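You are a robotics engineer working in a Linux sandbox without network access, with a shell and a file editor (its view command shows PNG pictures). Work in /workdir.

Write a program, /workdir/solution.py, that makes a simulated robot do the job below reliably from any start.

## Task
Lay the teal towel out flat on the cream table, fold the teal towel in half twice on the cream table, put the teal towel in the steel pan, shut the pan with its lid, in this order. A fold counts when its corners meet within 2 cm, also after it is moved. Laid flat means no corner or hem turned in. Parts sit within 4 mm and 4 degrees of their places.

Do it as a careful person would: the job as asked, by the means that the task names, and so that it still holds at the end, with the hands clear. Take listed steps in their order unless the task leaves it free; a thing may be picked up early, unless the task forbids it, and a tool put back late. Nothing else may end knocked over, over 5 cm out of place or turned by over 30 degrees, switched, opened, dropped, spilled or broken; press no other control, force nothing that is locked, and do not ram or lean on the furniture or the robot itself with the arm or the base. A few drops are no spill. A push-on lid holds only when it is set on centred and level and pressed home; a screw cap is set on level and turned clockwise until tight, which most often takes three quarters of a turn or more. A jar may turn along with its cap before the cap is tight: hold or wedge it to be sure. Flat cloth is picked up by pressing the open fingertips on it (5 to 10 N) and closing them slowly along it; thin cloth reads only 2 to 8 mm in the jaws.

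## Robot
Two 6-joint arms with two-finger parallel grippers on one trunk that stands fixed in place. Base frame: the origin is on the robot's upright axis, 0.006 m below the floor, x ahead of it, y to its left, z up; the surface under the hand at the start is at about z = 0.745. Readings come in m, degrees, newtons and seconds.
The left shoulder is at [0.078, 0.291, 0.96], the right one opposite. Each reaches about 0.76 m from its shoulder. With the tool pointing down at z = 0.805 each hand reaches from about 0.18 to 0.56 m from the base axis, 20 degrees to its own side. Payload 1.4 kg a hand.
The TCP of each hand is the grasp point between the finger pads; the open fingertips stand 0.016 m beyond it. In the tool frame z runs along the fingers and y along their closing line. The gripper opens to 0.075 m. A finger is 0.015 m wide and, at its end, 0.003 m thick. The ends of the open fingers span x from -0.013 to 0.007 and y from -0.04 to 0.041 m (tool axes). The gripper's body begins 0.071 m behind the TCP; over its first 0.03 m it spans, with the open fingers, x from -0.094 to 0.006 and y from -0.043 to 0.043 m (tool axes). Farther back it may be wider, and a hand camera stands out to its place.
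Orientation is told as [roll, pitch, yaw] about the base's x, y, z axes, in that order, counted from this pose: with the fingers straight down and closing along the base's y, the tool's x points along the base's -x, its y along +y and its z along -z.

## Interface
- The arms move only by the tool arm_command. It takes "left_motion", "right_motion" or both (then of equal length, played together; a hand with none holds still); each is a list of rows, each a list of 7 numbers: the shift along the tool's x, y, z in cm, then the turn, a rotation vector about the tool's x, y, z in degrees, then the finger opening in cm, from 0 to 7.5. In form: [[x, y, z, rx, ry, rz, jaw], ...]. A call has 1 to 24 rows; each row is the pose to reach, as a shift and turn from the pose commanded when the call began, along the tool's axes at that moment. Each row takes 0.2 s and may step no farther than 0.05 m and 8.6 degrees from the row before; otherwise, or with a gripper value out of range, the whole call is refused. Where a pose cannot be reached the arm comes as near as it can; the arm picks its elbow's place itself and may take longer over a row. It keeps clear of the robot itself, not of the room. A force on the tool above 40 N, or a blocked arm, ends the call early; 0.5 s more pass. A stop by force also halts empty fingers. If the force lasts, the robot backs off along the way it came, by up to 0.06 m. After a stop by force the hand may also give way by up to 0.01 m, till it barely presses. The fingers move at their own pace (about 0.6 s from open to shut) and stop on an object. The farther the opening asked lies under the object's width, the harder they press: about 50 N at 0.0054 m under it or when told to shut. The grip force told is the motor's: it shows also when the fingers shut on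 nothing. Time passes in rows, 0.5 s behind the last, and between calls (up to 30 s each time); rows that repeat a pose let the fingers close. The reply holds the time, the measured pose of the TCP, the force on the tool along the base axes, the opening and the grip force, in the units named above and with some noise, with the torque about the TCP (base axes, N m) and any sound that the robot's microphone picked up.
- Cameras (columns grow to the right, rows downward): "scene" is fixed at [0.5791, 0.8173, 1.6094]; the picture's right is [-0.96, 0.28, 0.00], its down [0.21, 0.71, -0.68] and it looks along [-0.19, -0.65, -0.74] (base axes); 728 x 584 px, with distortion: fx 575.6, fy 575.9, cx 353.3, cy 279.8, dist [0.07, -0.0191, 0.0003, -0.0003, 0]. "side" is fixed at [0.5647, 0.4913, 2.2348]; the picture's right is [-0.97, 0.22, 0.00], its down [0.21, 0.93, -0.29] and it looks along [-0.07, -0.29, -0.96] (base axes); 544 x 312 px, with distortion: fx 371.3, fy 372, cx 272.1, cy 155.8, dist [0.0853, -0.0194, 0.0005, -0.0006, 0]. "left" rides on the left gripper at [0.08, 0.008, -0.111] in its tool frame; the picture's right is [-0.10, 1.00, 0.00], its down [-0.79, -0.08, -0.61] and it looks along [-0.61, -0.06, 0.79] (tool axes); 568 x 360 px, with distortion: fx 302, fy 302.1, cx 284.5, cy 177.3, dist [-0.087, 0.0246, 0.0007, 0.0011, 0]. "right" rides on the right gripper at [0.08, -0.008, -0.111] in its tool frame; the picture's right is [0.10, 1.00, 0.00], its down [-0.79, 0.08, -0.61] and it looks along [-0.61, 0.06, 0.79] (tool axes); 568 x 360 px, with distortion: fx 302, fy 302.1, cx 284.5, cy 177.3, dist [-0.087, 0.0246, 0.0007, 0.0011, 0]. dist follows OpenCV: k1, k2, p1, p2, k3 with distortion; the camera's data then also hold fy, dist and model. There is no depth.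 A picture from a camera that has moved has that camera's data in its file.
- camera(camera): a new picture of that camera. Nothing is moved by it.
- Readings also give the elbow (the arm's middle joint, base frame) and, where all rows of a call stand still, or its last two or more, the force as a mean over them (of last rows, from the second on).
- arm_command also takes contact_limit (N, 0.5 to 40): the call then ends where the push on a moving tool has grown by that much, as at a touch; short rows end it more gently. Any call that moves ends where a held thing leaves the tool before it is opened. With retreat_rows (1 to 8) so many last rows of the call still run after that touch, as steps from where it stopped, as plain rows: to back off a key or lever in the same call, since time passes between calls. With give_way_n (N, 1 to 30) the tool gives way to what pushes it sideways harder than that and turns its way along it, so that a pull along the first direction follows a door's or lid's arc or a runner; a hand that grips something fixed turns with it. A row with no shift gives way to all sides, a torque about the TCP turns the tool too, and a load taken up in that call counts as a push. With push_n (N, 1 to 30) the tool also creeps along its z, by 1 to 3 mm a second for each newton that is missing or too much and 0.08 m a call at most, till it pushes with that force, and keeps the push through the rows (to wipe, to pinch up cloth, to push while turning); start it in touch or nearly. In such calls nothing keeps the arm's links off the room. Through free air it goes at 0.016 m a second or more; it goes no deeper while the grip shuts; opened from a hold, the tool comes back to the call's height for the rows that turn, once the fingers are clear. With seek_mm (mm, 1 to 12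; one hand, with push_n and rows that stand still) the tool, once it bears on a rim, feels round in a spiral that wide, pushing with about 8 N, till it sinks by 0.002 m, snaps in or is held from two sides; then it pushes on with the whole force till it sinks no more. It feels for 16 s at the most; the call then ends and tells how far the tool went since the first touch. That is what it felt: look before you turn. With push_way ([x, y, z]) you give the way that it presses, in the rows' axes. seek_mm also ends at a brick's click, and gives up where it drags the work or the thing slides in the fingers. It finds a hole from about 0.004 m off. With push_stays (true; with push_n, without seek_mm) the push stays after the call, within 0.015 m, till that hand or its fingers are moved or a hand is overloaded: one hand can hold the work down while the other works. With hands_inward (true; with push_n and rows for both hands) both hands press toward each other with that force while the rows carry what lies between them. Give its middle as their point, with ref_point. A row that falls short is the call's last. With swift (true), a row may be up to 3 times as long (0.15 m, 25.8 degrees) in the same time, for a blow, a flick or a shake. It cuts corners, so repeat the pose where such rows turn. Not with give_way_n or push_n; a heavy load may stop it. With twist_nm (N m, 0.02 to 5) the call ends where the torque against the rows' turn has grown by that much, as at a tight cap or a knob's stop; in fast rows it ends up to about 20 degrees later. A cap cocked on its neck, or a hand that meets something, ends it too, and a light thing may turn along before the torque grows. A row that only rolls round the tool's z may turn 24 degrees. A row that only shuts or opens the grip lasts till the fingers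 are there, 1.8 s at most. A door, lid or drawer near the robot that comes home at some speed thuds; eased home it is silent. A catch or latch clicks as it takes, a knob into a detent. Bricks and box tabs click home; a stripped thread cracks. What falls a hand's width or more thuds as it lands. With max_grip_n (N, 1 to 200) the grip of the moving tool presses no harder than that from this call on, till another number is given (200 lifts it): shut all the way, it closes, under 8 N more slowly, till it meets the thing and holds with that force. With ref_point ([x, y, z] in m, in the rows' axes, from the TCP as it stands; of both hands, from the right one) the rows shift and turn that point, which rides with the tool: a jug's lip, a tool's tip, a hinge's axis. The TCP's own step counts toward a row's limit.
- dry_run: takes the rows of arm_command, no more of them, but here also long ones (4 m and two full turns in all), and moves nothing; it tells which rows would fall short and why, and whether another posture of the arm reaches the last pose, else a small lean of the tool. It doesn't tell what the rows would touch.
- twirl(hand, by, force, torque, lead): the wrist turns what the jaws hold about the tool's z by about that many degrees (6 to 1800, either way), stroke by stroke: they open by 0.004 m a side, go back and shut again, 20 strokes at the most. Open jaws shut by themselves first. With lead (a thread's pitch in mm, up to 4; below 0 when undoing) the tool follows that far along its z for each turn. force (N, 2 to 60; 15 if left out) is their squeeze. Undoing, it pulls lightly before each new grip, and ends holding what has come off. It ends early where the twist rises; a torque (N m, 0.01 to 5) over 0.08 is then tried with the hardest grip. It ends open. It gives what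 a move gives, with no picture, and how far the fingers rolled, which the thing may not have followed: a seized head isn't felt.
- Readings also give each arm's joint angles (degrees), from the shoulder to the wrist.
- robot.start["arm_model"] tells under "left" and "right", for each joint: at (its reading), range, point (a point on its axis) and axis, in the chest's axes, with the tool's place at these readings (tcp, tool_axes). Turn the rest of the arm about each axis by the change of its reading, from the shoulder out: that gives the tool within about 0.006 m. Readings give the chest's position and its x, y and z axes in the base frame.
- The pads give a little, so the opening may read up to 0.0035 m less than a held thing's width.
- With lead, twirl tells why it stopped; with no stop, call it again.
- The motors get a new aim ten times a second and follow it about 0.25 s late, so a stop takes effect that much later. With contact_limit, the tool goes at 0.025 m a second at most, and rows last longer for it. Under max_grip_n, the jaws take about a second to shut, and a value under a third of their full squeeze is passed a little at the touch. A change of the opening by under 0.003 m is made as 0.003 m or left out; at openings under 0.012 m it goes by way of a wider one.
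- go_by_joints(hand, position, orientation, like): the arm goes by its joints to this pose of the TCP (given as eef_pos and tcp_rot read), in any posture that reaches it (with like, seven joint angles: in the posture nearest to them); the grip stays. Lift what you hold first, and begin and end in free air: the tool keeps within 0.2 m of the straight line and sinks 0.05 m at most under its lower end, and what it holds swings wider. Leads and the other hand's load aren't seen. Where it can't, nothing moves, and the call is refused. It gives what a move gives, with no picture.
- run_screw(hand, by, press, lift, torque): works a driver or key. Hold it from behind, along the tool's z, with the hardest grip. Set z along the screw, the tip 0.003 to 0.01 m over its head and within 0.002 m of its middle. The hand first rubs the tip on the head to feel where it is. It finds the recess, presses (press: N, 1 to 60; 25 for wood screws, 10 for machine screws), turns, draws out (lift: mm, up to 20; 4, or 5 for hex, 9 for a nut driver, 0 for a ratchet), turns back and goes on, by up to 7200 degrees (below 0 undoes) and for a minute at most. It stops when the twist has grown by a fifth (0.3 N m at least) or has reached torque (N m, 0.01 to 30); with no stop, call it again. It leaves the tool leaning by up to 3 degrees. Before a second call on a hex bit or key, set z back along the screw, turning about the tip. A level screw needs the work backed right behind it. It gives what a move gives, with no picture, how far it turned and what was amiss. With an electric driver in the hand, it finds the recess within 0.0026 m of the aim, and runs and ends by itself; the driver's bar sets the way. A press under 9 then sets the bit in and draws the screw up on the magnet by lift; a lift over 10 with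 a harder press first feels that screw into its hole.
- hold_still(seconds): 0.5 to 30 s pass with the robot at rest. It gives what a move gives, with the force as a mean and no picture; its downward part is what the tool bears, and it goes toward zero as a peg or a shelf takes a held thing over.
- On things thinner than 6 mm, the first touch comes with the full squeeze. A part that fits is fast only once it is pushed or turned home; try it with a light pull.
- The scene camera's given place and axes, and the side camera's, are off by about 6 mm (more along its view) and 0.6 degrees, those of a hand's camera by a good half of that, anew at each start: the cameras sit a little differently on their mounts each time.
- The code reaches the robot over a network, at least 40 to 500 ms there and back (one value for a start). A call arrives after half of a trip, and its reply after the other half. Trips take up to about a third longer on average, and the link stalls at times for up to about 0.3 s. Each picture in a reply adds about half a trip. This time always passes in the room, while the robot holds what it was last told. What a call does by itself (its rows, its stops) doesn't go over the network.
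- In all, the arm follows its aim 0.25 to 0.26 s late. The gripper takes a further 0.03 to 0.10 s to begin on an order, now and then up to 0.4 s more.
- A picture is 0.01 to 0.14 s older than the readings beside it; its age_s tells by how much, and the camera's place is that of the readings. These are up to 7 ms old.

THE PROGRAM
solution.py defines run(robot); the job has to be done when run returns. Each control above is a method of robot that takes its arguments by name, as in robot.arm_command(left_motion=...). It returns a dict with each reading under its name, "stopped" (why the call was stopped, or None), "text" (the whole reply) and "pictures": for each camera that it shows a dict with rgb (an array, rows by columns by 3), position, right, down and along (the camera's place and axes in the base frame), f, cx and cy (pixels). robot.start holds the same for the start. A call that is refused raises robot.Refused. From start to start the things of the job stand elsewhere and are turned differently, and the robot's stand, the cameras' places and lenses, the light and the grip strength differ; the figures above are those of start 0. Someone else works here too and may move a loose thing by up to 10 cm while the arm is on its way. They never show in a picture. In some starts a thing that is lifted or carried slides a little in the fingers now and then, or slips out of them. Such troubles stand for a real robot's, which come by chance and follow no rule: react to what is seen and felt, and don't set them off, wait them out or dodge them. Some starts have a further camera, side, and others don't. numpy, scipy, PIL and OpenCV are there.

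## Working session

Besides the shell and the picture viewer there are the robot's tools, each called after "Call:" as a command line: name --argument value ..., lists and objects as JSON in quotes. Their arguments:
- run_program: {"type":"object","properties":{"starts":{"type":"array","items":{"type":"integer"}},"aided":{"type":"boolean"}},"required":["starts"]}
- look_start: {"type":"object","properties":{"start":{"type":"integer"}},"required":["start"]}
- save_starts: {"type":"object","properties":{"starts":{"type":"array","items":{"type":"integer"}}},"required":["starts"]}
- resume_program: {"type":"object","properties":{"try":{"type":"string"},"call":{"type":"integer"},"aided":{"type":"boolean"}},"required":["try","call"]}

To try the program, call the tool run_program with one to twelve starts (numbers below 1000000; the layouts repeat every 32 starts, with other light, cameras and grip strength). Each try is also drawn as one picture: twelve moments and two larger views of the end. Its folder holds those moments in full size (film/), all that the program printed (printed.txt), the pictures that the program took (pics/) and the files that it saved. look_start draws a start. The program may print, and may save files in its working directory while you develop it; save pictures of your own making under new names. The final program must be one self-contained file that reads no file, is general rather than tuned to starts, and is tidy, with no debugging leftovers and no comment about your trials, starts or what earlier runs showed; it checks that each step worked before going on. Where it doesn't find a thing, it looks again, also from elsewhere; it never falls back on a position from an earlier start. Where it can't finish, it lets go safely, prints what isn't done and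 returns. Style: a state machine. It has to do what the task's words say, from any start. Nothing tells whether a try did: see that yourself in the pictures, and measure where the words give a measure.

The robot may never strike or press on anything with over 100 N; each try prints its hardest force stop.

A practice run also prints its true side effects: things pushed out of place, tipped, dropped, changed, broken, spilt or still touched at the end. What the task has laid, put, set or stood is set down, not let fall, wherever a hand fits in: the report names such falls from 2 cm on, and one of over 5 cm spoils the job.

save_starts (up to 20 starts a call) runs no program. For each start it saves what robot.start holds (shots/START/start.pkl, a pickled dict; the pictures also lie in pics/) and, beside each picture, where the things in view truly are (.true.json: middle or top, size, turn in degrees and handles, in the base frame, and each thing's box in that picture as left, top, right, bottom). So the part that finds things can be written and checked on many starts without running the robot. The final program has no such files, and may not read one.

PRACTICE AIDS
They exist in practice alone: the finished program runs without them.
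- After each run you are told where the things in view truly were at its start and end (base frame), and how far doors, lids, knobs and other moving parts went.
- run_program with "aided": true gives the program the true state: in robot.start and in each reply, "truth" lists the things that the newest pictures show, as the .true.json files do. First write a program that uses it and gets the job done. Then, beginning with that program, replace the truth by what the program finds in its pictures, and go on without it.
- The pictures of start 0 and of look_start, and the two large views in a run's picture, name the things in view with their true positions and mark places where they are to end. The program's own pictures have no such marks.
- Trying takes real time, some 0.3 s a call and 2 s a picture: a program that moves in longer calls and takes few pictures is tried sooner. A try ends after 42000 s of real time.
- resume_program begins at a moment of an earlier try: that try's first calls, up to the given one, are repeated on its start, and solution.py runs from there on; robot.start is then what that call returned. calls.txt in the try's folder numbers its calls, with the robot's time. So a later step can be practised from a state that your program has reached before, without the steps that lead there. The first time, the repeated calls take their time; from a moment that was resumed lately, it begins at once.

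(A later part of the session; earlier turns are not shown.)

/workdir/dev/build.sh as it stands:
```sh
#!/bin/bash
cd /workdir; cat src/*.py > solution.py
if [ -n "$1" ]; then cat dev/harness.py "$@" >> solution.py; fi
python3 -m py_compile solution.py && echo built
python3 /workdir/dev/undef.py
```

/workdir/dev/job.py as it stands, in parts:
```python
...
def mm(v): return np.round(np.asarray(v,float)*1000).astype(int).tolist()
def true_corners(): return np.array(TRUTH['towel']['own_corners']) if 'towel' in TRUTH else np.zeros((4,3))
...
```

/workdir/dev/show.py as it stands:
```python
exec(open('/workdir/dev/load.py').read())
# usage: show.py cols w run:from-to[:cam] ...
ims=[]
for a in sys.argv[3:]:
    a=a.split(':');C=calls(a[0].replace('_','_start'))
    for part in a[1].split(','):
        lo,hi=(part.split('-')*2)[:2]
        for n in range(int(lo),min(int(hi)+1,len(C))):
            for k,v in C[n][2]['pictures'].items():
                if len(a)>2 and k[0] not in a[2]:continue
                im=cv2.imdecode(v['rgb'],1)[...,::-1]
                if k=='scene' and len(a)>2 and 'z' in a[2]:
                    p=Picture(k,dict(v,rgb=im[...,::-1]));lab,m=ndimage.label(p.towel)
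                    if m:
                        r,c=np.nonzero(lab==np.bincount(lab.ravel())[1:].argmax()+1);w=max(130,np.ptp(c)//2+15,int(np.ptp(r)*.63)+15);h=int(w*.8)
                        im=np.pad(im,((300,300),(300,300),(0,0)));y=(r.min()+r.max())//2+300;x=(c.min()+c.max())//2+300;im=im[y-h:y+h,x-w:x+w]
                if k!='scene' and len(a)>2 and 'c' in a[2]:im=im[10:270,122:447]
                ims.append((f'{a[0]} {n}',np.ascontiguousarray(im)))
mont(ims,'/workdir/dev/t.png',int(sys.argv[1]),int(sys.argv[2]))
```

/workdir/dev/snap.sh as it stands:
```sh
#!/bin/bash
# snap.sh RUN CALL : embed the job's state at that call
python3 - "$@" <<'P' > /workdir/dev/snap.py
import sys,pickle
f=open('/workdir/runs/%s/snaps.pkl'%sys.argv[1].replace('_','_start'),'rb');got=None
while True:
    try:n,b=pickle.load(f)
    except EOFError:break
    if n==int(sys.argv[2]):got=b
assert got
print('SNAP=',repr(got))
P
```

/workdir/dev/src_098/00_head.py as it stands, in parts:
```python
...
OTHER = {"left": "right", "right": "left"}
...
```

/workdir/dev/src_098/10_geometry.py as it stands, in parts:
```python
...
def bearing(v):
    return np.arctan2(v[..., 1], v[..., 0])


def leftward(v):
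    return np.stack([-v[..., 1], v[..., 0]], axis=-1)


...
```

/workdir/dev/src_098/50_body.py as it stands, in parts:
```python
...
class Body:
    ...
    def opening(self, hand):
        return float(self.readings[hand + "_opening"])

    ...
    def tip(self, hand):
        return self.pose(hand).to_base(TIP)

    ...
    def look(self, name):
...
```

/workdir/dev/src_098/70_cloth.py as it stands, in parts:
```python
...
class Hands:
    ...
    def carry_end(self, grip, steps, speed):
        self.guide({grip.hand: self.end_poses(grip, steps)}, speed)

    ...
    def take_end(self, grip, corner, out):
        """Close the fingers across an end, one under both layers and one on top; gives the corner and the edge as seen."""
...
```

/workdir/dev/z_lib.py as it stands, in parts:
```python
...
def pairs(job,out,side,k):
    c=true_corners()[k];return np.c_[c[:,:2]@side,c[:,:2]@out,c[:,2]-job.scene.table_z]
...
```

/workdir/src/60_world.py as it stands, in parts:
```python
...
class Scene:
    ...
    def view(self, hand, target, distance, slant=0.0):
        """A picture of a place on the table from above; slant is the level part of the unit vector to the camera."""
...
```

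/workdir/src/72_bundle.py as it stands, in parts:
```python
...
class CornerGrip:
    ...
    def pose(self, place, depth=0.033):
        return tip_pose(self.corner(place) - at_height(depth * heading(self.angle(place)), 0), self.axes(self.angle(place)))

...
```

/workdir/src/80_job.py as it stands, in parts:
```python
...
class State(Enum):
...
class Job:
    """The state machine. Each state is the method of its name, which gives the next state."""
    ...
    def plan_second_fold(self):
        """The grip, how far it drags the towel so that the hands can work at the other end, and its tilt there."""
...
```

```bash
cd /workdir && cat src/60_world.py; cat dev/job.py; cat dev/harness.py; cat dev/ed.py
```

```text
# ---------------------------------------------------------------- what is known of the table

class Scene:
    """The table, the lid and the pan, and the looks that keep their places up to date."""

    SURE, LIKELY = 0.7, 0.5

    def __init__(self, body):
        self.body = body
        self.table_z = 0.74
        self.places = {}
        self.table = None

    def clear_view(self, points):
        """Draw the arms in so that the scene camera sees these points."""
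        camera = self.body.lenses["scene"].told.p
        goals = {}
        for hand in HANDS:
            def cost(swing):
                balls = arm_balls(hand, rest_posture(hand, swing))
                gaps = segment_distance(balls[:, None, :3], points[None], camera) - balls[:, 3:]
                return np.mean(gaps.min(axis=0) < 0.02) + 0.03 * abs(swing - 15 * DEG)

            goals[hand] = rest_posture(hand, min(np.arange(-30, 121, 15) * DEG, key=cost))
        self.body.travel(goals, JAW_OPEN)

    def sighting(self, hand, target, axes, distance):
        """The pose from which the hand's camera has the target between the open fingertips."""
        lens = self.body.calibration.mount(hand).p
        return Pose(target - axes @ (lens + distance * unit(np.array([0.008, 0, FINGERTIP]) - lens)), axes)

    def viewpoints(self, hand, target, distances):
        """Postures in free air from which a hand sees the target."""
        slants = np.array([-24, -12, 0, 12, 24]) * DEG
        poses = (self.sighting(hand, target, turn([aside, -ahead, 0]) @ tool_axes(yaw * DEG), distance)
                 for yaw, ahead, aside, distance in itertools.product(range(-140, 141, 20), slants, slants, distances))
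        return [posture_for(hand, pose) for pose in poses
                if pose.p[2] > self.table_z + 0.13 and pose.p[0] < 0.62 and self.body.reaches(hand, pose, 7 * DEG)]

    def view(self, hand, target, distance, slant=0.0):
        """A picture of a place on the table from above; slant is the level part of the unit vector to the camera."""
        body, target = self.body, at_height(target, self.table_z)
        options = [q for q in self.viewpoints(hand, target, (distance, 1.25 * distance)) if body.has_room(hand, forward(hand, q)[0])]
        now = {name: body.posture(name) for name in HANDS}

        def cost(posture):
            sight = (forward(hand, posture)[0] @ body.calibration.mount(hand)).p - target
            return (length(unit(sight)[:2] - slant) + length(sight) + 0.12 * length(posture - now[hand])
                    + max(0.0, abs(posture[4]) - 20 * DEG) + 2 * (arms_gap({**now, hand: posture}) < 0.05))

        if options:
            body.travel({hand: min(options, key=cost)}, JAW_OPEN)
        return body.look(hand)

    def low_view(self, hand, target, out):
        """A picture of an edge of the towel from the side out, as flat as there is room for; None if there is none."""
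        body, target = self.body, at_height(target, self.table_z)
        for lean, distance in itertools.product((28, 22, 16, 10), (0.225, 0.26)):
            pose = self.sighting(hand, target, tool_axes(bearing(-out), lean * DEG), distance)
            way = [pose.shifted(UP * 0.08), pose]
            if self.gap_to_things(pose, JAW_OPEN) > 0.015 and all(body.reaches(hand, p) and body.has_room(hand, p) for p in way):
                for step in way:
                    body.go_to(hand, step, JAW_OPEN)
                picture = body.look(hand)
                body.go_to(hand, way[0])
                return self.without_walls(picture)
        return None

    def close_view(self, hand, target, slant=0.0):
        return self.without_walls(self.view(hand, target, 0.29, slant))

    def without_walls(self, picture):
        """Mask the walls of the pan, which mirror the towel."""
        before, picture.hidden = picture.hidden, np.zeros_like(picture.hidden)
        for wall in SOLIDS["pan"]:
            picture.hide_hull(self.places["pan"].to_base(box_corners(wall + [[-0.003], [0.003]])))
        picture.towel[picture.hidden > 0] = 0
        picture.hidden |= before
        return picture

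    def gap_to_things(self, pose, jaw, names=("lid", "pan")):
        """How far a hand at this pose is from the lid and from the pan."""
        balls = np.vstack([HAND_BALLS[:2] + [0, side * jaw / 2, 0, -0.004] for side in (1, -1)] + [HAND_BALLS[2:]])
        return min(box_gap(self.places[name].from_base(pose.to_base(balls[:, :3])), balls[:, 3], box)
                   for name in names for box in SOLIDS[name])

    def floor(self, spot):
        """The height of what a towel lies on there."""
        return self.table_z + SOLIDS["lid"][0, 1, 2] * (outside(self.places["lid"], OUTER_HALF, spot) < 0)

    def tour(self, hand, targets):
        """Pictures of each target from postures as unlike as can be."""
        chosen = []
        away = rest_posture(OTHER[hand], 70 * DEG)
        for target, count in targets:
            options = [q for q in self.viewpoints(hand, target, (0.36, 0.46, 0.6))
                       if arms_gap({hand: q, OTHER[hand]: away}) > 0.04]
            for _ in range(count if options else 0):
                chosen.append(max(options, key=lambda q: min([length((q - c) * [1, 1, 1, 1, 1.5, 1]) for c in chosen] + [2])
                                  - 3 * length(forward(hand, q)[0].p - target)))
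        pictures = []
        while chosen:
            chosen.sort(key=lambda q: -np.abs(q - self.body.posture(hand)).max())
            self.body.travel({hand: chosen.pop(), OTHER[hand]: away}, JAW_OPEN)
            pictures.append(self.body.look(hand))
        return pictures

    def search(self):
        """Find the lid and the pan roughly, anywhere on the table."""
        area = at_height(plan_grid((0.42, 0), 0, 0.6, 0.1)[:, 3:10].reshape(-1, 2), self.table_z)
        self.clear_view(area)
        found = {}
        pictures = [self.body.look("scene")]
        for swing in (-35, 0, 35, 70, None):
            for picture, name in itertools.product(pictures, FRAMES):
                score, place = search_frame(picture, name, self.table_z,
                                            avoid=found["lid"][1] if name == "pan" and "lid" in found else None)
                if score > found.get(name, (0.45,))[0]:
                    found[name] = (score, place)
            if swing is None or len(found) == 2 and min(score for score, _ in found.values()) > 0.55:
                break
            self.body.travel({hand: rest_posture(hand, swing * DEG) for hand in HANDS})
            pictures = [self.body.look(hand) for hand in HANDS]
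        if len(found) < 2:
            raise StepFailed("the lid or the pan wasn't found")
        self.places = {name: place for name, (_, place) in found.items()}

    def calibrate(self):
        """Look at the lid and the pan with every camera, and fit one true frame to it all."""
        self.search()
        pictures = [self.body.look("scene")]
        for hand in HANDS:
            near, far = sorted((place.p for place in self.places.values()), key=lambda p: length(p - SHOULDER[hand]))
            pictures += self.tour(hand, [(far, 3), (near, 4)])
        self.fit_to(pictures)
        self.table = find_table(pictures, self.places)

    def camera_fixes(self, name, pictures, known, doubt):
        """Place a thing by the first of the known cameras that sees it well, and then all cameras by the thing."""
        showing = [p for p in pictures if p.name == "scene" or length(p.project(self.places[name].p) - p.middle) < 150]
        for picture in sorted(showing, key=lambda p: length((p.camera.p - self.places[name].p)[:2])):
            if picture.name in known and self.locate(name, [picture]):
                break
        return [fix_camera(p, name, self.places[name], doubt if p.name in known else 8) for p in showing]

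    def fit_to(self, pictures):
        """First by the lid, which is hard to mistake, then by both things."""
        fixes, misfits = [], []
        for names, doubt in ((["lid"], 8), (FRAMES, 4), (FRAMES, 1.5)):
            known = {fix.picture.name for fix in fixes} | {"scene"}
            fixes = [fix for name in names for fix in self.camera_fixes(name, pictures, known, doubt) if fix]
            if fixes:
                self.places, misfits = self.body.calibration.fit(fixes, self.places, pictures)
                self.table_z = self.places["lid"].p[2]
        agreeing = Counter(fix.picture.name for fix, misfit in zip(fixes, misfits) if misfit < 5)
        if min(agreeing[hand] for hand in HANDS) < 2:
            raise StepFailed("the cameras don't agree")

    def nearer_hand(self, point):
        return min(HANDS, key=lambda hand: length((point[:2] - SHOULDER[hand][:2])))

    def locate(self, name, pictures):
        """Bring a thing's place up to date; False if the pictures don't show it near its last place."""
        known = self.places[name]
        place, share = refine_place(pictures, name, known)
        if share < self.SURE or length(place.p - known.p) > 0.01:
            other = next(self.places[key] for key in FRAMES if key != name)
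            for picture in pictures:
                score, rough = search_frame(picture, name, self.table_z, known.p, 0.36, avoid=other)
                if rough is not None:
                    anew, agreeing = refine_place(pictures, name, rough, (9, 5, 3))
                    if agreeing > share + (-0.05 if score > 0.62 else 0.1):
                        place, share = anew, agreeing
        if share > self.LIKELY:
            self.places[name] = place
        return share > self.LIKELY

    def has_moved(self, name):
        """Whether the scene camera shows a thing at another place than its last."""
        known = self.places[name]
        self.locate(name, [self.body.look("scene")])
        if length(self.places[name].p - known.p) < 0.015 and abs(wrap(self.places[name].yaw - known.yaw, np.pi)) < 4 * DEG:
            self.places[name] = known
        return self.places[name] is not known

    def find(self, name):
        """Look at a thing from close by and, if it isn't there, search for it."""
        for distance in (0.4, 0.55, 0.45):
            centre = self.places[name].p
            if self.locate(name, [self.view(self.nearer_hand(centre), centre, distance)]):
                return self.places[name]
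            if distance > 0.5:
                self.search()
        raise StepFailed(f"the {name} wasn't found")

    def survey(self, pictures, height, centre, beside):
        """The towel's outline, with further looks at the parts that these pictures don't show."""
        for _ in range(4):
            outline = Outline(pictures, self.table_z + height, centre, 0.65, True, beside)
            if len(outline.cut_off) < 12:
                break
            spot = outline.cut_off[length(outline.cut_off - outline.cells.mean(axis=0)).argmax()]
            pictures = pictures + [self.view(self.nearer_hand(spot), spot, 0.38)]
        return outline

    def overview(self, centre):
        """A picture of the table with the arms out of the way; things that were moved are found anew."""
        around = plan_grid(centre, 0, 0.28, 0.07).reshape(-1, 2)
        rims = [border(place.p, place.yaw, OUTER_HALF)[::5] for place in self.places.values()]
        self.clear_view(at_height(np.vstack([around] + rims), self.table_z))
        picture = self.body.look("scene")
        for name in FRAMES:
            if not self.locate(name, [picture]):
                centre = self.places[name].p
                self.locate(name, [self.view(self.nearer_hand(centre), centre, 0.45)])
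        for wall in SOLIDS["pan"]:
            picture.hide_hull(self.places["pan"].to_base(box_corners(wall)))
        return picture

# ======== job harness
import io as _io
JOB=None
def dbg(*a): print('    ',ROBOT.n,*[np.round(x,4).tolist() if isinstance(x,(np.ndarray,float)) else x for x in a])
def mm(v): return np.round(np.asarray(v,float)*1000).astype(int).tolist()
def true_corners(): return np.array(TRUTH['towel']['own_corners']) if 'towel' in TRUTH else np.zeros((4,3))
def truth_line():
    if 'towel' not in TRUTH: return ''
    c=true_corners()-UP*JOB.scene.table_z;d=length(c[:,None,:2]-c[None,:,:2])
    if d.max()<.08: JOB.z4=c[:,2];k=np.argsort(c[:,2]);return f"GAP {d.max()*1000:.0f} {mm(c[k]-np.r_[c[:,:2].mean(0),0])} at {mm(c[:,:2].mean(0))}"
    if max(d[1,2],d[0,3])<.06: return f"gaps {mm((c[1]-c[2])*np.sign(c[1,2]-c[2,2]))} {mm((c[0]-c[3])*np.sign(c[0,2]-c[3,2]))} at {mm(c[[1,0]])}"
    return f"open {TRUTH['towel']['lies_open']} {mm(c)}"
def err(name,place):
    if name not in TRUTH: return f"{name} {mm(place.p)} {place.yaw/DEG:.1f}"
    T=TRUTH[name];c=np.array(T.get('centre') or T['top']);h={'lid':.02,'pan':.03,'table':0}[name]
    return f"{name} err {mm(place.to_base([0,0,h])-c)} {wrap(place.yaw/DEG-T['yaw']-90*(name=='table'),180):.1f}"
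def dbg_lid(tag,place,share,guess): dbg(tag,err('lid',place),f"tilt {np.arccos(min(1,place.axes[2,2]))/DEG:.1f}/{TRUTH.get('lid',{}).get('tilt')} share {share:.2f} z {mm(place.p[2]-JOB.scene.table_z)} guess",err('lid',guess))
def dbg_shape(s): dbg('shape',mm(s.centre),f'yaw {s.yaw/DEG:.0f} area {s.outline.area:.3f}','size',mm(s.size),'w',mm(s.widths),'l',mm(s.lengths),'ang',[round(a/DEG) for a in s.angles.values()],'rag',mm(s.raggedness),'|',truth_line())
def dbg_end(tag,grip,place):
    o=f"o{JOB.body.opening(grip.hand)*1000:.1f}"
    if 'towel' not in TRUTH: return dbg(tag,o)
    ROBOT.camera(camera=grip.hand);c=place.from_base(true_corners())*[1,grip.end,1];c=c[np.argsort(c[:,2])];d=c-np.r_[c[:,:2].mean(0),0]
    dbg(tag,o,f"GAP {spread(d[:,:2])*1000:.0f}",mm(d),*([mm(place.from_base(np.array(TRUTH['towel']['corners']))*[1,grip.end,1]),mm(TRUTH['towel']['top_z']-place.p[2])] if tag=='off' else []))
def dbg_final():
    if 'lid' in TRUTH: L,P=TRUTH['lid'],TRUTH['pan'];dbg('LID',mm(np.array(L['centre'])-P['centre']),wrap(L['yaw']-P['yaw'],180),'tilt',L['tilt'],truth_line())
class _P(_pk.Pickler):
    def persistent_id(s,o):
        if o is ROBOT: return 'ROBOT'
        if isinstance(o,type) and globals().get(o.__name__) is o and o.__module__==Job.__module__: return o.__name__
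class _U(_pk.Unpickler):
    def persistent_load(s,k): return globals()[k]
def snapshot(job):
    import zlib
    for p in job.body.lenses.values(): p.rgb=p.hidden=None
    f=_io.BytesIO();o=job.shape and job.shape.outline
    if o: keep=o.grid,o.mask;o.grid=o.mask=None
    _P(f).dump(job)
    if o: o.grid,o.mask=keep
    with open('snaps.pkl','ab') as g: _pk.dump((ROBOT.n,zlib.compress(f.getvalue())),g)
def _wrap(name):
    fn=getattr(Job,name)
    def go(self):
        if name in globals().get('STOP_AT',()) or ROBOT.t>globals().get('MAX_T',1500): print(ROBOT.n,'stop at',name);snapshot(self);return State.DONE
        snapshot(self);print(ROBOT.n,f't{ROBOT.t:.0f}',name.upper(),[round(self.body.opening(h)*1000,1) for h in HANDS if self.body.jaw[h]<.002] or '')
        try: nxt=fn(self)
        except StepFailed as e:
            print('   FAILED at',ROBOT.n,' < '.join(f'{f.name}:{f.lineno}' for f in _tb.extract_tb(e.__traceback__)[:0:-1]));raise
        if 'after' in globals(): nxt=after(self,name,nxt)
        if name=='calibrate': dbg(*[err(n,p) for n,p in self.scene.places.items()],err('table',self.scene.table))
        if name=='clear_site': dbg('site',mm(self.site.p[:2]),round(self.site.yaw/DEG),'lid gap',mm(outside(self.site,TOWEL_HALF,border(self.scene.places['lid'].p,self.scene.places['lid'].yaw,OUTER_HALF)).min()))
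        if name in('grab','take_tail','take_flap','take_hem','unfold') and 'towel' in TRUTH:
            ROBOT.camera(camera='scene');dbg('held',*[(h[0],int(length(true_corners()-self.body.tip(h)).argmin()),mm(length(true_corners()-self.body.tip(h)).min())) for h in HANDS if self.body.holds(h)])
        return nxt
    setattr(Job,name,go)
_loc=Scene.locate
def _locate(self,name,pictures):
    old=self.places[name];ok=_loc(self,name,pictures);share=refine_place(pictures,name,self.places[name],(2,))[1];moved=length(old.p-self.places[name].p)
    if self.table is None: return ok
    if not ok or share<.7 or moved>.008 or pictures[0].name!='scene': dbg('locate',pictures[0].name,ok,f'{share:.2f} moved',mm(moved),err(name,self.places[name]))
    return ok
Scene.locate=_locate
@logged
def run(robot):
    global JOB
    for s in State:
        if hasattr(Job,s.name.lower()): _wrap(s.name.lower())
    if 'SNAP' in globals():
        import zlib
        JOB=_U(_io.BytesIO(zlib.decompress(SNAP))).load();JOB.body.wait(.5)
        if 'tweak' in globals(): tweak(JOB)
    else: JOB=Job(robot)
    JOB.run()

def dbg_rel(tag,v,seat):
    if 'lid' not in TRUTH: return dbg(tag,v)
    ROBOT.camera(camera='right');L,P=TRUTH['lid'],TRUTH['pan'];d=np.array(L['centre'])-P['centre']
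    dbg(tag,v,f"{mm(d@seat.axes)} {wrap(L['yaw']-P['yaw'],180):.0f} t{L['tilt']}")

def dbg_held(hand,out):
    if 'towel' not in TRUTH: return dbg('held2',JOB.body.opening(hand))
    c=true_corners()-JOB.body.tip(hand);ax=JOB.body.pose(hand).axes;k=np.argsort(length(c))
    if length(c[k[2]])>.1: k=k[:2];JOB.pair=k[np.argsort(-c[k]@ax[:,2])]
    dbg('held2',f"o{JOB.body.opening(hand)*1000:.1f}",mm(-c[JOB.pair]@ax))


def dbg_pair(corner,out,side,a,low):
    t=''
    if 'towel' in TRUTH:
        c=true_corners();c=c[np.argsort(length(c[:,:2]-corner))[:2]];c=c[np.argsort(c[:,2])][:,:2]-corner;t=mm(np.c_[c@side,c@out])
    dbg('pair',mm(a),low if low is None else mm(low),t)
def dbg_stack(v,shape,end,notch,low,crease):
    t=''
    if 'towel' in TRUTH:
        c=true_corners();c=c[np.argsort(c[:,2])][:,:2];d=c-c[:2].mean(0);t=f"true {mm(spread(c))} {mm(np.c_[d@shape.across,end*d@shape.along])}"
    dbg('stack',f"{mm(v)}n{mm(notch)}l{'-' if low is None else mm(low)}c{mm(crease)}",t)

def VARIANT(k=1): return round(abs(ROBOT.start['left_eef_pos'][0])*1e4)//k%2


# ======== development harness (not part of the final program)
import pickle as _pk, sys as _sys, time as _time, traceback as _tb
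np.set_printoptions(precision=3, suppress=True, linewidth=220)
TRUTH = {}
class Logged:
    def __init__(s, robot):
        s.r = robot; s.start = robot.start; s.Refused = robot.Refused; s.n = 0; s.t = 0
        s.f = open('calls.pkl', 'wb'); s.keep('start', {}, robot.start)
    def keep(s, name, kw, r):
        for x in r.get('truth') or []: TRUTH[x['name'].split()[-1]] = x
        s.t = r.get('t', s.t)
        c = dict(r); c['pictures'] = {k: dict(v, rgb=cv2.imencode('.png', v['rgb'])[1]) for k, v in r.get('pictures', {}).items()}
        _pk.dump((name, kw, c), s.f); s.f.flush()
        if r.get('stopped') and 'as was asked' not in r['stopped'] and not ('push_n' in kw and 'left the tool' in r['stopped']): print('   STOP', s.n, r['stopped'].split(';')[0][11:100])
        for k in r:
            if any(w in k for w in ('sound', 'short', 'heard', 'note')): print('   NOTE', s.n, k, r[k])
    def __getattr__(s, name):
        def call(**kw):
            s.n += 1; r = getattr(s.r, name)(**kw); s.keep(name, kw, r); return r
        return call
def logged(fn):
    def go(robot):
        global ROBOT
        out = _sys.stdout; _sys.stdout = open('log.txt', 'w', buffering=1); t0 = _time.time()
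        try:
            ROBOT = Logged(robot); fn(ROBOT)
        except Exception:
            _tb.print_exc(file=_sys.stdout); out.write(_tb.format_exc()[-300:])
        finally:
            print('real', round(_time.time() - t0), 'cpu', round(_time.process_time())); _sys.stdout = out
    return go
import glob
def F(k): return glob.glob(f'/workdir/src/{k}_*.py')[0] if isinstance(k,int) or k=='00' else '/workdir/'+k
def sub(f,a,b,n=1):
    f=F(f);s=open(f).read();assert a in s,(f,a);open(f,'w').write(s.replace(a,b,n))
def put(f,head,new):
    """replace the def/class that starts with head by new"""
    f=F(f);L=open(f).read().split('\n');k=[i for i,l in enumerate(L) if l.lstrip().startswith(head)];assert len(k)==1,(head,k);i=k[0];ind=len(L[i])-len(L[i].lstrip());j=i+1
    while j<len(L) and (not L[j].strip() or len(L[j])-len(L[j].lstrip())>ind): j+=1
    while not L[j-1].strip(): j-=1
    open(f,'w').write('\n'.join(L[:i]+new.strip('\n').split('\n')+L[j:]) if new else '\n'.join(L[:i-1]+L[j:]))
def add(f,new): open(F(f),'a').write(new)
```

```bash
cd /workdir && cat dev/f2.sh; dev/f2.sh 098; echo; dev/f2.sh 099
```

```text
#!/bin/bash
# fold-2 details of runs
cd /workdir; for f in runs/$1_*/log.txt; do s=${f#*start}; s=${s%/*}; grep -E " (FOLD_AGAIN|took 2|held2|fold2)|GAP.* at " $f | awk '/FOLD_AGAIN/{if(l)print l; l="'$s' " $1; g=1; next} /took 2/{l=l " o" $4*1000} /held2/{l=l " H" $6 $9} /fold2/{l=l " " substr($3,1,1) " l" $4 " t" $5 " " $6 $7 " d" $9} /GAP/{if(g){sub(/.*GAP/,"GAP");sub(/ at .*/,"");l=l " " $0;g=0}} END{print l}' | sed 's/, /,/g; s/  */ /g; s/\],\[/|/g; s/\[//g; s/\]//g'; done
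33 206 o3.8 H6,13 l l0 t-40 461,175 d14 H10,14 GAP 11 0,0,2|4,0,8|0,-5,15|-5,5,21

35 375 o4 H1,14 l l0 t-40 454,176 d12 H6,12 GAP 14 1,-1,1|3,-1,6|-5,-6,17|1,7,21
35 616 o4.2 H2,16 l l0 t-40 456,185 d10 H4,12 GAP 15 -1,-1,1|7,0,6|-1,-6,11|-6,7,20
36 304 o5.2 H8,17 l l0 t-40 440,145 d19 H7,16 GAP 29 2,10,1|4,10,7|-6,-16,21|0,-5,23
37 370 o14
37 523 o4.2 H-1,12 l l0 t-20 451,41 d10 H0,2 GAP 18 2,-3,3|-7,7,7|2,-9,16|4,5,27
38 222 o4.7 H-4,19 l l0 t-40 458,187 d27
38 337 o4.3 H3,14 l l0 t-40 457,196 d12 H-3,9 GAP 17 -3,-5,3|4,-3,8|-2,-1,15|3,11,18
38 673 o4.7 H-3,19 l l0 t-40 457,189 d27
39 290 o2.8
39 401 o3.8 H-8,0 l l12 t-20 456,8 d9 H-15,-6 GAP 18 0,1,4|4,-1,10|-3,-8,12|-2,10,22
39 694 o4.3 H-2,11 l l6 t-15 458,8 d12
40 243 o4.4 H1,13 l l0 t-35 460,150 d13 H4,11 GAP 18 -2,2,3|6,1,8|3,-9,18|-7,6,27
40 527 o4 H0,11 l l0 t-35 457,144 d15 H3,6 GAP 17 4,1,3|-3,-3,10|5,-6,16|-6,8,25
41 251 o4.2 H-1,2 l l0 t-40 454,169 d13 H4,7 GAP 14 0,2,1|1,-1,7|3,-7,17|-5,6,22
42 283 o12.5
42 392 o4.1 H2,18 l l0 t-40 449,130 d13 H-22,11 GAP 40 -5,-9,3|-1,-3,10|-10,-10,14|15,21,15
42 592 o16.5
42 704 o15.7
43 239 o3.8 H-13,-7 l l12 t-20 456,5 d8 H-40,-18 GAP 50 -11,-8,0|0,-6,6|18,28,9|-8,-15,11
43 440 o3.8 H-9,-1 l l12 t-20 458,4 d10 H-37,-16 GAP 43 -11,-7,0|0,-7,7|16,25,10|-6,-12,13
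44 210 o3.9 H10,17 l l0 t-40 459,164 d13 H-4,8 GAP 13 -4,-4,2|7,1,6|2,-4,12|-4,7,19
44 479 o4.2 H5,16 l l0 t-40 451,165 d13 H10,10 GAP 13 7,2,2|-5,-5,8|-1,-5,14|-2,8,21

34 285 o4 H-5,5 l l0s37 t-40 449,190 d15 H8,10 GAP 23 -2,-2,1|2,1,6|-3,-10,15|2,12,21
34 617 o4 H0,12 l l0s32 t-35 454,166 d11 H5,8 GAP 20 3,2,1|-9,7,6|1,-10,22|4,2,26
34 894 o13.5
39 569 o3.6 H-10,6 l l12s36 t-20 456,4 d11 H-23,-9 GAP 32 -2,-4,2|-12,-6,8|4,-5,12|11,16,18
39 939 o3.9 H-17,-16 l l12s41 t-20 456,6 d13 H6,-10
43 343
43 535 o4.2 H-5,0 l l6s39 t-15 454,4 d10 H16,-1 GAP 21 0,1,0|-9,-2,6|2,-10,12|8,10,18
45 542 o4.5 H2,10 r l0s32 t-40 450,-149 d21 H6,9 GAP 25 -1,3,2|-5,10,9|3,2,24|4,-13,28
46 216 o11
46 454 o3.8 H-3,22 l l0s37 t-20 459,77 d17 H14,11 GAP 39 2,-3,1|9,-1,6|-1,-17,11|-11,21,38
47 867 o4.1 H4,14 l l0s37 t-25 455,95 d8
48 338 o14.5
48 515 o4.1 H-1,11 l l0s32 t-35 461,139 d12 H17,11 GAP 15 -1,2,0|6,-2,7|2,-5,13|-8,5,22
49 255 o4.3 H1,13 l l0s32 t-35 454,134 d11 H8,5 GAP 25 -1,-1,3|-12,-6,3|7,-5,13|7,10,24
49 471 o3.9 H5,15 l l0s37 t-35 456,142 d9 H7,7 GAP 15 -8,0,3|2,0,7|6,-5,13|0,4,23
49 776
49 875 o3.9 H3,8 l l0s37 t-20 452,47 d13 H6,8 GAP 16 0,0,3|0,-2,9|5,-6,16|-4,7,23
50 224 o4.6 H4,8 r l0s37 t-40 450,-150 d13 H1,7 GAP 15 1,-1,1|-2,0,7|3,8,18|-1,-6,19
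51 269 o9.5
51 379 o3.5 H0,23 l l0s32 t-40 447,169 d17
51 616
51 713 o4.2 H8,15 l l0s32 t-40 448,168 d13 H0,13 GAP 21 2,-3,3|4,1,8|-5,-10,14|-1,11,22
53 255
53 368 o4.3 H7,11 r l0s32 t-20 454,-37 d12 H7,9 GAP 14 1,-2,3|-3,-1,9|-1,9,19|2,-5,25
53 724 o13.9
54 703 o4.3 H-13,6 r l6s34 t-25 453,-63 d29
54 819
```

```bash
cd /workdir && cat src/50_body.py; cat dev/load.py dev/z1.py dev/q.sh; ls
```

```text
# ---------------------------------------------------------------- moving the arms

class StepFailed(Exception):
    """A step didn't work; the state machine looks again and retries."""


# The joints after the swing, for an arm that is drawn in and looks ahead.
WATCHING = np.array([-35, 115, 62, 0, 0]) * DEG


def tool_axes(yaw, lean=0.0, tilt=0.0):
    """Fingers down and closing across the heading yaw; lean points them ahead, tilt to the left."""
    return turn(UP * yaw) @ turn([tilt, 0.0, 0.0]) @ turn([0.0, -lean, 0.0]) @ TOOL_DOWN


def rest_posture(hand, swing):
    """The arm drawn in, its hand high, swung outward by that angle."""
    return np.array([SIDE[hand] * swing, -8 * DEG, 102 * DEG, 80 * DEG, 0.0, 0.0])


def tip_pose(point, axes):
    """The pose that has the middle of the fingertips at the point."""
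    return Pose(np.asarray(point, float) - axes @ TIP, axes)


def arms_gap(postures):
    return ball_gap(*(arm_balls(hand, postures[hand]) for hand in HANDS))


class Body:
    """The robot's controls, in true poses: the calibration is applied both ways."""

    ROW_SHIFT, ROW_TURN, ROWS_A_CALL = 0.047, 8.2 * DEG, 24
    LAG_SHIFT, LAG_TURN = 0.004, 0.6 * DEG
    EMPTY = 0.0012

    def __init__(self, robot):
        self.robot = robot
        self.readings = robot.start
        self.aim = {hand: self.read_pose(hand) for hand in HANDS}
        self.jaw = {hand: min(self.opening(hand), JAW_OPEN) for hand in HANDS}
        self.rest_joints = {hand: list(robot.start[hand + "_joint angles"]) for hand in HANDS}
        self.lenses = {name: Picture(name, robot.start["pictures"][name]) for name in HANDS + ("scene",)}
        self.calibration = Calibration({hand: self.aim[hand].inverse() @ self.lenses[hand].told for hand in HANDS})

    def read_pose(self, hand):
        spin = Rotation.from_euler("xyz", self.readings[hand + "_tcp_rot"], degrees=True).as_matrix()
        return Pose(np.array(self.readings[hand + "_eef_pos"], float), spin @ TOOL_DOWN)

    def opening(self, hand):
        return float(self.readings[hand + "_opening"])

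    def holds(self, hand):
        return self.jaw[hand] < self.EMPTY < self.opening(hand)

    def pose(self, hand):
        return self.calibration.true_pose(hand, posture_for(hand, self.read_pose(hand)))

    def tip(self, hand):
        return self.pose(hand).to_base(TIP)

    def yaw(self, hand):
        """The yaw that the hand would have if it were stood upright."""
        axes = self.aimed_pose(hand).axes
        lean = np.cross(axes[:, 2], -UP)
        return bearing(-turn(unit(lean) * np.arccos(np.clip(-axes[2, 2], -1, 1))) @ axes[:, 0])

    def posture(self, hand):
        return posture_for(hand, self.pose(hand))

    def aimed_pose(self, hand):
        return self.calibration.true_pose(hand, posture_for(hand, self.aim[hand]))

    def aimed_posture(self, hand):
        return posture_for(hand, self.aimed_pose(hand))

    def reaches(self, hand, pose, margin=3 * DEG):
        """Within the joints' ranges and clear of the robot's trunk and of the arm's own links."""
        posture = self.calibration.read_posture(hand, pose)
        if slack(posture) < margin:
            return False
        balls = arm_balls(hand, posture + self.calibration.joint_errors[hand])
        own, upper = balls[:len(HAND_BALLS)], balls[len(HAND_BALLS):len(HAND_BALLS) + 6]
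        return min(box_gap(own[:, :3], own[:, 3], DECK), box_gap(balls[:, :3], balls[:, 3], MAST),
                   ball_gap(own, upper)) > 0.012

    def has_room(self, hand, pose):
        """Clear of the other arm, unless that one is free to make way."""
        other = OTHER[hand]
        return not self.holds(other) or arms_gap({hand: posture_for(hand, pose), other: self.aimed_posture(other)}) > 0.02

    def reaching_pose(self, hand, point, axes):
        """The fingertips at the point, the hand tipped away from its shoulder no more than it needs to get there."""
        hinge = unit(np.cross(point - SHOULDER[hand], UP))
        for angle in sorted(np.arange(-39, 106, 3) * DEG, key=abs):
            pose = tip_pose(point, turn(angle * hinge) @ axes)
            if self.reaches(hand, pose):
                return pose
        raise StepFailed("a place is out of reach")

    def as_read(self, hand, pose):
        """What to ask of the robot for a true pose."""
        posture = self.calibration.read_posture(hand, pose)
        if slack(np.r_[posture[:5], 0.0]) < 0:
            with suppress(StepFailed):
                posture = self.calibration.read_posture(hand, self.reaching_pose(hand, pose.to_base(TIP), pose.axes))
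        return forward(hand, np.clip(posture, POSTURE_LOW, POSTURE_HIGH))[0]

    def look(self, name):
        picture = Picture(name, self.robot.camera(camera=name)["pictures"][name])
        if name in HANDS:
            picture.posture = posture_for(name, picture.told @ self.calibration.mounts[name].inverse())
        picture.camera = self.calibration.camera(picture)
        for hand in HANDS:
            if hand != name:
                picture.hide_balls(arm_balls(hand, self.posture(hand)))
            picture.hide_fingers(self.pose(hand), self.opening(hand))
        for box in (DECK, MAST):
            picture.hide_hull(box_corners(box, 12))
        return picture

    def move(self, paths, speed=1.0, **options):
        """As play, for paths that end in free air, where the readings show what the aim truly is."""
        done = self.play(paths, speed, **options)
        for hand in paths:
            read, aim = self.read_pose(hand), self.aim[hand]
            shift, twist = aim.p - read.p, turn_vector(read.axes.T @ aim.axes)
            self.aim[hand] = Pose(read.p + unit(shift) * min(length(shift), self.LAG_SHIFT),
                                  read.axes @ turn(unit(twist) * min(length(twist), self.LAG_TURN)))
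        return done

    def play(self, paths, speed=1.0, **options):
        """Go through lists of (pose, jaw) for each hand; None keeps either. False if stopped on the way."""
        rows = {hand: [(self.aim[hand], self.jaw[hand])] for hand in paths}
        for leg in zip(*paths.values()):
            ends, count = {}, 1
            for hand, (pose, jaw) in zip(paths, leg):
                start, start_jaw = rows[hand][-1]
                end = start if pose is None else self.as_read(hand, pose)
                ends[hand] = (start, end, start_jaw, start_jaw if jaw is None else jaw)
                count = max(count, int(np.ceil(length(end.p - start.p) / (self.ROW_SHIFT * speed))),
                            int(np.ceil(length(turn_vector(start.axes.T @ end.axes)) / (self.ROW_TURN * speed ** 0.5))))
            for hand, (start, end, start_jaw, end_jaw) in ends.items():
                rows[hand] += [(start.towards(end, share), start_jaw + share * (end_jaw - start_jaw))
                               for share in np.arange(1, count + 1) / count]
        total = len(next(iter(rows.values())))
        return all(self.send({hand: rows[hand][first:first + self.ROWS_A_CALL] for hand in rows}, options)
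                   for first in range(1, total, self.ROWS_A_CALL))

    def send(self, rows, options):
        motions = {}
        for hand in rows:
            back = self.aim[hand].inverse()
            motions[hand + "_motion"] = [
                np.r_[100 * (back @ pose).p, turn_vector((back @ pose).axes) / DEG, np.clip(100 * jaw, 0, 7.5)].tolist()
                for pose, jaw in rows[hand]]
        try:
            self.readings = self.robot.arm_command(**motions, **options)
        except self.robot.Refused as refusal:
            raise StepFailed(f"a move was refused: {refusal}") from refusal
        stopped = self.readings["stopped"] or "out of reach" in self.readings["text"]
        for hand in rows:
            if stopped:
                self.take_up_aim(hand, [(self.aim[hand], self.jaw[hand])] + rows[hand])
            else:
                self.aim[hand], self.jaw[hand] = rows[hand][-1]
        return not stopped

    def take_up_aim(self, hand, rows):
        """After a stop the aim lies on the rows' line, as far along as the tool got."""
        read = self.read_pose(hand)
        passed = [(a.towards(b, share), jaw) for (a, _), (b, jaw) in zip(rows, rows[1:]) for share in np.linspace(0, 1, 21)]
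        pose, self.jaw[hand] = min(
            passed, key=lambda row: length(row[0].p - read.p) + 0.05 * np.linalg.norm(row[0].axes - read.axes))
        self.aim[hand] = read if "measured" in self.readings["text"] or length(pose.p - read.p) > 0.008 else pose

    def sink(self, hand, pose, jaw, heights=(0.03, 0.018, 0.008, 0.0), **options):
        """Come down to a pose step by step, each step making up for what the last one missed sideways."""
        offset = np.zeros(3)
        for index, height in enumerate(heights):
            if not self.play({hand: [(pose.shifted(offset + UP * height), jaw)]}, 0.25 if index else 0.7, **options):
                raise StepFailed("a hand was held up on its way down")
            offset = np.clip(offset + 0.8 * at_height(pose.p - self.pose(hand).p, 0.0), -0.012, 0.012)

    def wait(self, seconds):
        self.readings = self.robot.hold_still(seconds=seconds)

    def route(self, goals):
        """Postures on the way to these, joint by joint; None if the robot would be in its own way."""
        now = {hand: self.aimed_posture(hand) for hand in HANDS}
        count = max(1, int(np.ceil(max(np.abs(goals[hand] - now[hand]).max() for hand in goals) / (14 * DEG))))
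        steps = [{hand: now[hand] + share * (goals[hand] - now[hand]) for hand in goals}
                 for share in np.arange(1, count + 1) / count]
        return steps if all(arms_gap({**now, **step}) > min(0.01, arms_gap(now) - 0.002) for step in steps) else None

    def travel(self, goals, jaw=None, speed=1.0):
        """Go through free air to a posture for each hand, and make sure of getting there."""
        steps = self.route(goals)
        if steps is None:
            for hand in itertools.filterfalse(self.holds, HANDS):
                self.follow(self.route({hand: rest_posture(hand, 10 * DEG)}) or [], None, speed)
            steps = self.route(goals)
        if steps is None or not self.follow(steps, jaw, speed):
            raise StepFailed("an arm was held up on its way")
        for _ in range(3):
            astray = [hand for hand in goals if length(self.pose(hand).p - forward(hand, goals[hand])[0].p) > 0.012]
            if not astray:
                return
            self.follow([{hand: goals[hand] for hand in astray}], jaw, speed)
        raise StepFailed("a hand didn't reach its place")

    def go_to(self, hand, pose, jaw=None):
        self.travel({hand: posture_for(hand, self.reaching_pose(hand, pose.to_base(TIP), pose.axes))}, jaw)

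    def draw_in(self, hand):
        """Bring an empty hand to rest, if need be by the robot's own way."""
        posture = rest_posture(hand, 15 * DEG)
        try:
            self.travel({hand: posture}, JAW_OPEN)
        except StepFailed:
            pose = forward(hand, posture)[0]
            with suppress(self.robot.Refused):
                self.readings = self.robot.go_by_joints(
                    hand=hand, position=pose.p.tolist(), like=self.rest_joints[hand],
                    orientation=Rotation.from_matrix(pose.axes @ TOOL_DOWN).as_euler("xyz", degrees=True).tolist())
                self.aim[hand] = self.read_pose(hand)

    def follow(self, steps, jaw, speed):
        paths = {}
        for hand in steps[0] if steps else ():
            floor = min(self.aimed_pose(hand).p[2], forward(hand, steps[-1][hand])[0].p[2])
            poses = [forward(hand, step[hand])[0] for step in steps]
            paths[hand] = [(pose.shifted(UP * max(0.0, floor - pose.p[2])), jaw) for pose in poses]
        return not paths or self.move(paths, speed)
import glob,pickle,json,sys,time
sys.path.insert(0,'/workdir/dev')
from mont import mont
for f in sorted(glob.glob('/workdir/src/*.py')): exec(compile(open(f).read(),f,'exec'))
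np.set_printoptions(precision=3,suppress=True,linewidth=200)
SHOTS=sorted(int(f.split('/')[-1]) for f in glob.glob('/workdir/shots/*'))
def shot(s):
    d=pickle.load(open(f'/workdir/shots/{s}/start.pkl','rb'))
    t=json.load(open(f'/workdir/shots/{s}/pics/000_scene.true.json'))['things']
    return d,{x['name'].split()[-1]:x for x in t}
def rpose(d,h): return Pose(np.array(d[h+'_eef_pos']),Rotation.from_euler('xyz',d[h+'_tcp_rot'],degrees=True).as_matrix()@TOOL_DOWN)
def calls(run):
    out=[]
    with open(f'/workdir/runs/{run}/calls.pkl','rb') as f:
        while True:
            try: out.append(pickle.load(f))
            except EOFError: return out
def decode(r):
    r=dict(r);r['pictures']={k:dict(v,rgb=cv2.imdecode(v['rgb'],1)) for k,v in r['pictures'].items()};return r
class Replay:
    class Refused(Exception):pass
    def __init__(s,run):
        s.c=calls(run);s.n=0;s.truth={};s.start=s.get(0)
    def get(s,n):
        r=decode(s.c[n][2])
        for x in r.get('truth') or []: s.truth[x['name'].split()[-1]]=x
        return r
    def __getattr__(s,name):
        def call(**kw):
            s.n+=1;assert s.c[s.n][0]==name,(s.n,name);return s.get(s.n)
        return call
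def picture_at(R,b,n):
    k=n
    while 'left_eef_pos' not in R.c[k][2]:k-=1
    b.readings=R.c[k][2];R.n=n-1;p=b.look(R.c[n][1]['camera']);p.n=n;p.readings=b.readings;return p
import io,zlib,os,re
def snaps(run):
    out={}
    with open(f'/workdir/runs/{run}/snaps.pkl','rb') as f:
        while True:
            try:n,b=pickle.load(f);out[n]=b
            except EOFError:return out
class _U(pickle.Unpickler):
    def persistent_load(s,k): return s.R if k=='ROBOT' else globals()[k]
def job_at(run,n,R=None):
    S=snaps(run);k=max(x for x in S if x<=n);u=_U(io.BytesIO(zlib.decompress(S[k])));u.R=R or Replay(run);u.R.n=k;return u.load(),u.R
def runs(k): return [os.path.basename(d) for d in sorted(glob.glob(f'/workdir/runs/{k}_*'))]
def logs(run,word): return [int(m.group(1)) for m in re.finditer(r'^ *(\d+) (?:t\d+ )?'+word,open(f'/workdir/runs/{run}/log.txt').read(),re.M)]
def pics(R,b,lo,hi): return [picture_at(R,b,n) for n in range(lo,hi+1) if R.c[n][0]=='camera']
dbg=dbg_lid=dbg_shape=dbg_end=lambda *a:None
def _f(self):
    s=self.shape;out,side=s.along,s.across
    for t,f in ((40,2),(50,2),(60,2),(60,0),(50,0),(60,5)): scoop(self,'left',out,side,t,f,pic=True)
    for t,f in ((50,2),(60,2)): scoop(self,'left',out,side,t,f,close=True,pic=True)
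    return State.STOW
Job.fold_again=_f
#!/bin/bash
# print the trace lines of the newest run; montage of its right-hand pictures
cd /workdir; d=$(ls -dt runs/*_start* | head -1); grep "^~\|STOP\|FAILED\|Error\|^real" $d/log.txt | cut -c1-200; r=$(basename $d | sed 's/start//'); [ -n "$1" ] && python3 dev/show.py ${2:-6} ${3:-266} $r:1-400:$1
__pycache__
dev
pics
runs
shots
solution.py
src
start0
```

```bash
cd /workdir && cat > dev/z2.py <<'E'
def _f(self):
    body, scene, hands, corners = self.body, self.scene, self.hands, self.shape.corners
    grip, out, target, tilt = self.plan_second_fold();grip.sweep=.025
    hand, other, inward, angle = grip.hand, OTHER[grip.hand], grip.end * leftward(out), bearing(out)
    body.look('scene');c=true_corners();o=np.argsort(c[:,:2]@out);lo=o[:2][np.argsort(c[o[:2],2])];hi=o[2:][np.argsort(c[o[2:],2])]
    def st(tag):
        body.look(other);a=pairs(self,-out,-inward,lo);b=pairs(self,out,-inward,hi);ax=body.pose(hand).axes
        print('~',ROBOT.n,tag,'low',mm(a[1]-a[0]),'at',mm(a[0]),'up',mm(b[1]-b[0]),'H',mm(-(true_corners()[hi]-body.tip(hand))@ax[:,2]),f'o{body.opening(hand)*1000:.1f}')
    scene.view(other, corners[1, -grip.end] + 0.13 * out, 0.4);st('start')
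    corner, edge = hands.take_end(grip, corners[1,grip.end], out);st('took')
    start=body.tip(hand)[:2];taut = (start + out * 0.04, 0.02, angle, grip.TILT)
    hands.carry_end(grip, [(start, 0.025, angle, grip.TILT), taut], 0.5);st('taut')
    P=lambda d,h,t:(target + inward * grip.FROM_CORNER + out * d, h, angle, t)
    last=P(.3,.21,0);hands.carry_end(grip, [taut, (0.7 * taut[0] + 0.3 * last[0], 0.11, angle, 20), last], 0.5);st('top')
    for s in ((.3,.21,-50),(.19,.3,-50),(.12,.36,-50),(.29,.21,-50),(.07,.4,-50),(.29,.21,-50),(.12,.36,-85),(.29,.21,-60),(.02,.46,0),(.08,.41,0),(.2,.32,0),(.34,.21,0)):
        hands.carry_end(grip,[last,P(*s)],.4);last=P(*s);st(str(s))
    return State.STOW
Job.fold_again=_f
E
dev/snap.sh 099_34 285; dev/build.sh dev/snap.py dev/job.py dev/z_lib.py dev/z2.py
```

```text
built
undefined set() set() unused {'trial', 'scoop'}
```

Call:
resume_program --try "099_start34" --call 285 --aided true

```text
start 34: the program ran to its end; ended at 538 s after 33 calls; force stops 0; side effects: face towel is still touched; picture: runs/102_start34/film.png
truly, at the start (base frame, m): teal towel middle [0.397, 0.07, 0.76], its own corners [[0.495, 0.107, 0.743], [0.384, -0.011, 0.741], [0.442, 0.024, 0.789], [0.316, 0.199, 0.741]], 26% lying open; cream table top [0.478, 0.038, 0.738], turned -87.0 degrees; steel pan top [0.319, -0.289, 0.742], turned -176.0 degrees; steel pan middle [0.319, -0.289, 0.768], turned -176.0 degrees; clear pan lid middle [0.394, 0.478, 0.758], turned 11.0 degrees
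truly, at the end (base frame, m): teal towel middle [0.423, 0.366, 0.806], its own corners [[0.443, 0.472, 0.965], [0.462, 0.165, 0.747], [0.462, 0.167, 0.741], [0.446, 0.493, 0.965]], 30% lying open; cream table top [0.478, 0.038, 0.738], turned -87.0 degrees; steel pan top [0.319, -0.289, 0.742], turned -176.0 degrees; steel pan middle [0.319, -0.289, 0.768], turned -176.0 degrees; clear pan lid middle [0.277, 0.543, 0.758], turned 94.0 degrees
```

```bash
cd /workdir; dev/q.sh r 6 266
```

```text
~ 5 start low [3, -3, 7] at [451, 91, 1] up [-11, 3, 6] H [-258, -252] o75.0
~ 17 took low [3, -3, 7] at [451, 91, 1] up [-6, -6, 12] H [2, 9] o4.0
~ 19 taut low [3, -3, 7] at [457, 67, 1] up [-8, -3, 14] H [-3, 8] o4.0
~ 21 top low [3, -3, 7] at [464, -145, 1] up [-9, -10, 10] H [0, 11] o4.0
~ 23 (0.3, 0.21, -50) low [3, -3, 7] at [463, -168, 1] up [-7, -17, 2] H [-2, 13] o4.0
~ 25 (0.19, 0.3, -50) low [3, -3, 7] at [463, -168, 1] up [-10, -15, 0] H [-1, 12] o4.0
~ 27 (0.12, 0.36, -50) low [3, -2, 6] at [459, -162, 1] up [-14, -23, 0] H [-6, 19] o4.0
~ 29 (0.29, 0.21, -50) low [3, -1, 6] at [461, -165, 1] up [-3, -22, -1] H [-4, 13] o4.0
~ 31 (0.07, 0.4, -50) low [-2, 5, 5] at [460, -156, 1] up [-21, -28, 5] H [-10, 23] o4.0
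~ 33 (0.29, 0.21, -50) low [-1, 2, 6] at [466, -158, 1] up [-3, -21, 0] H [-5, 11] o4.0
   FAILED at 33 reaching_pose:952 < end_poses:1429 < carry_end:1432 < _f:2726
real 101 cpu 2
```

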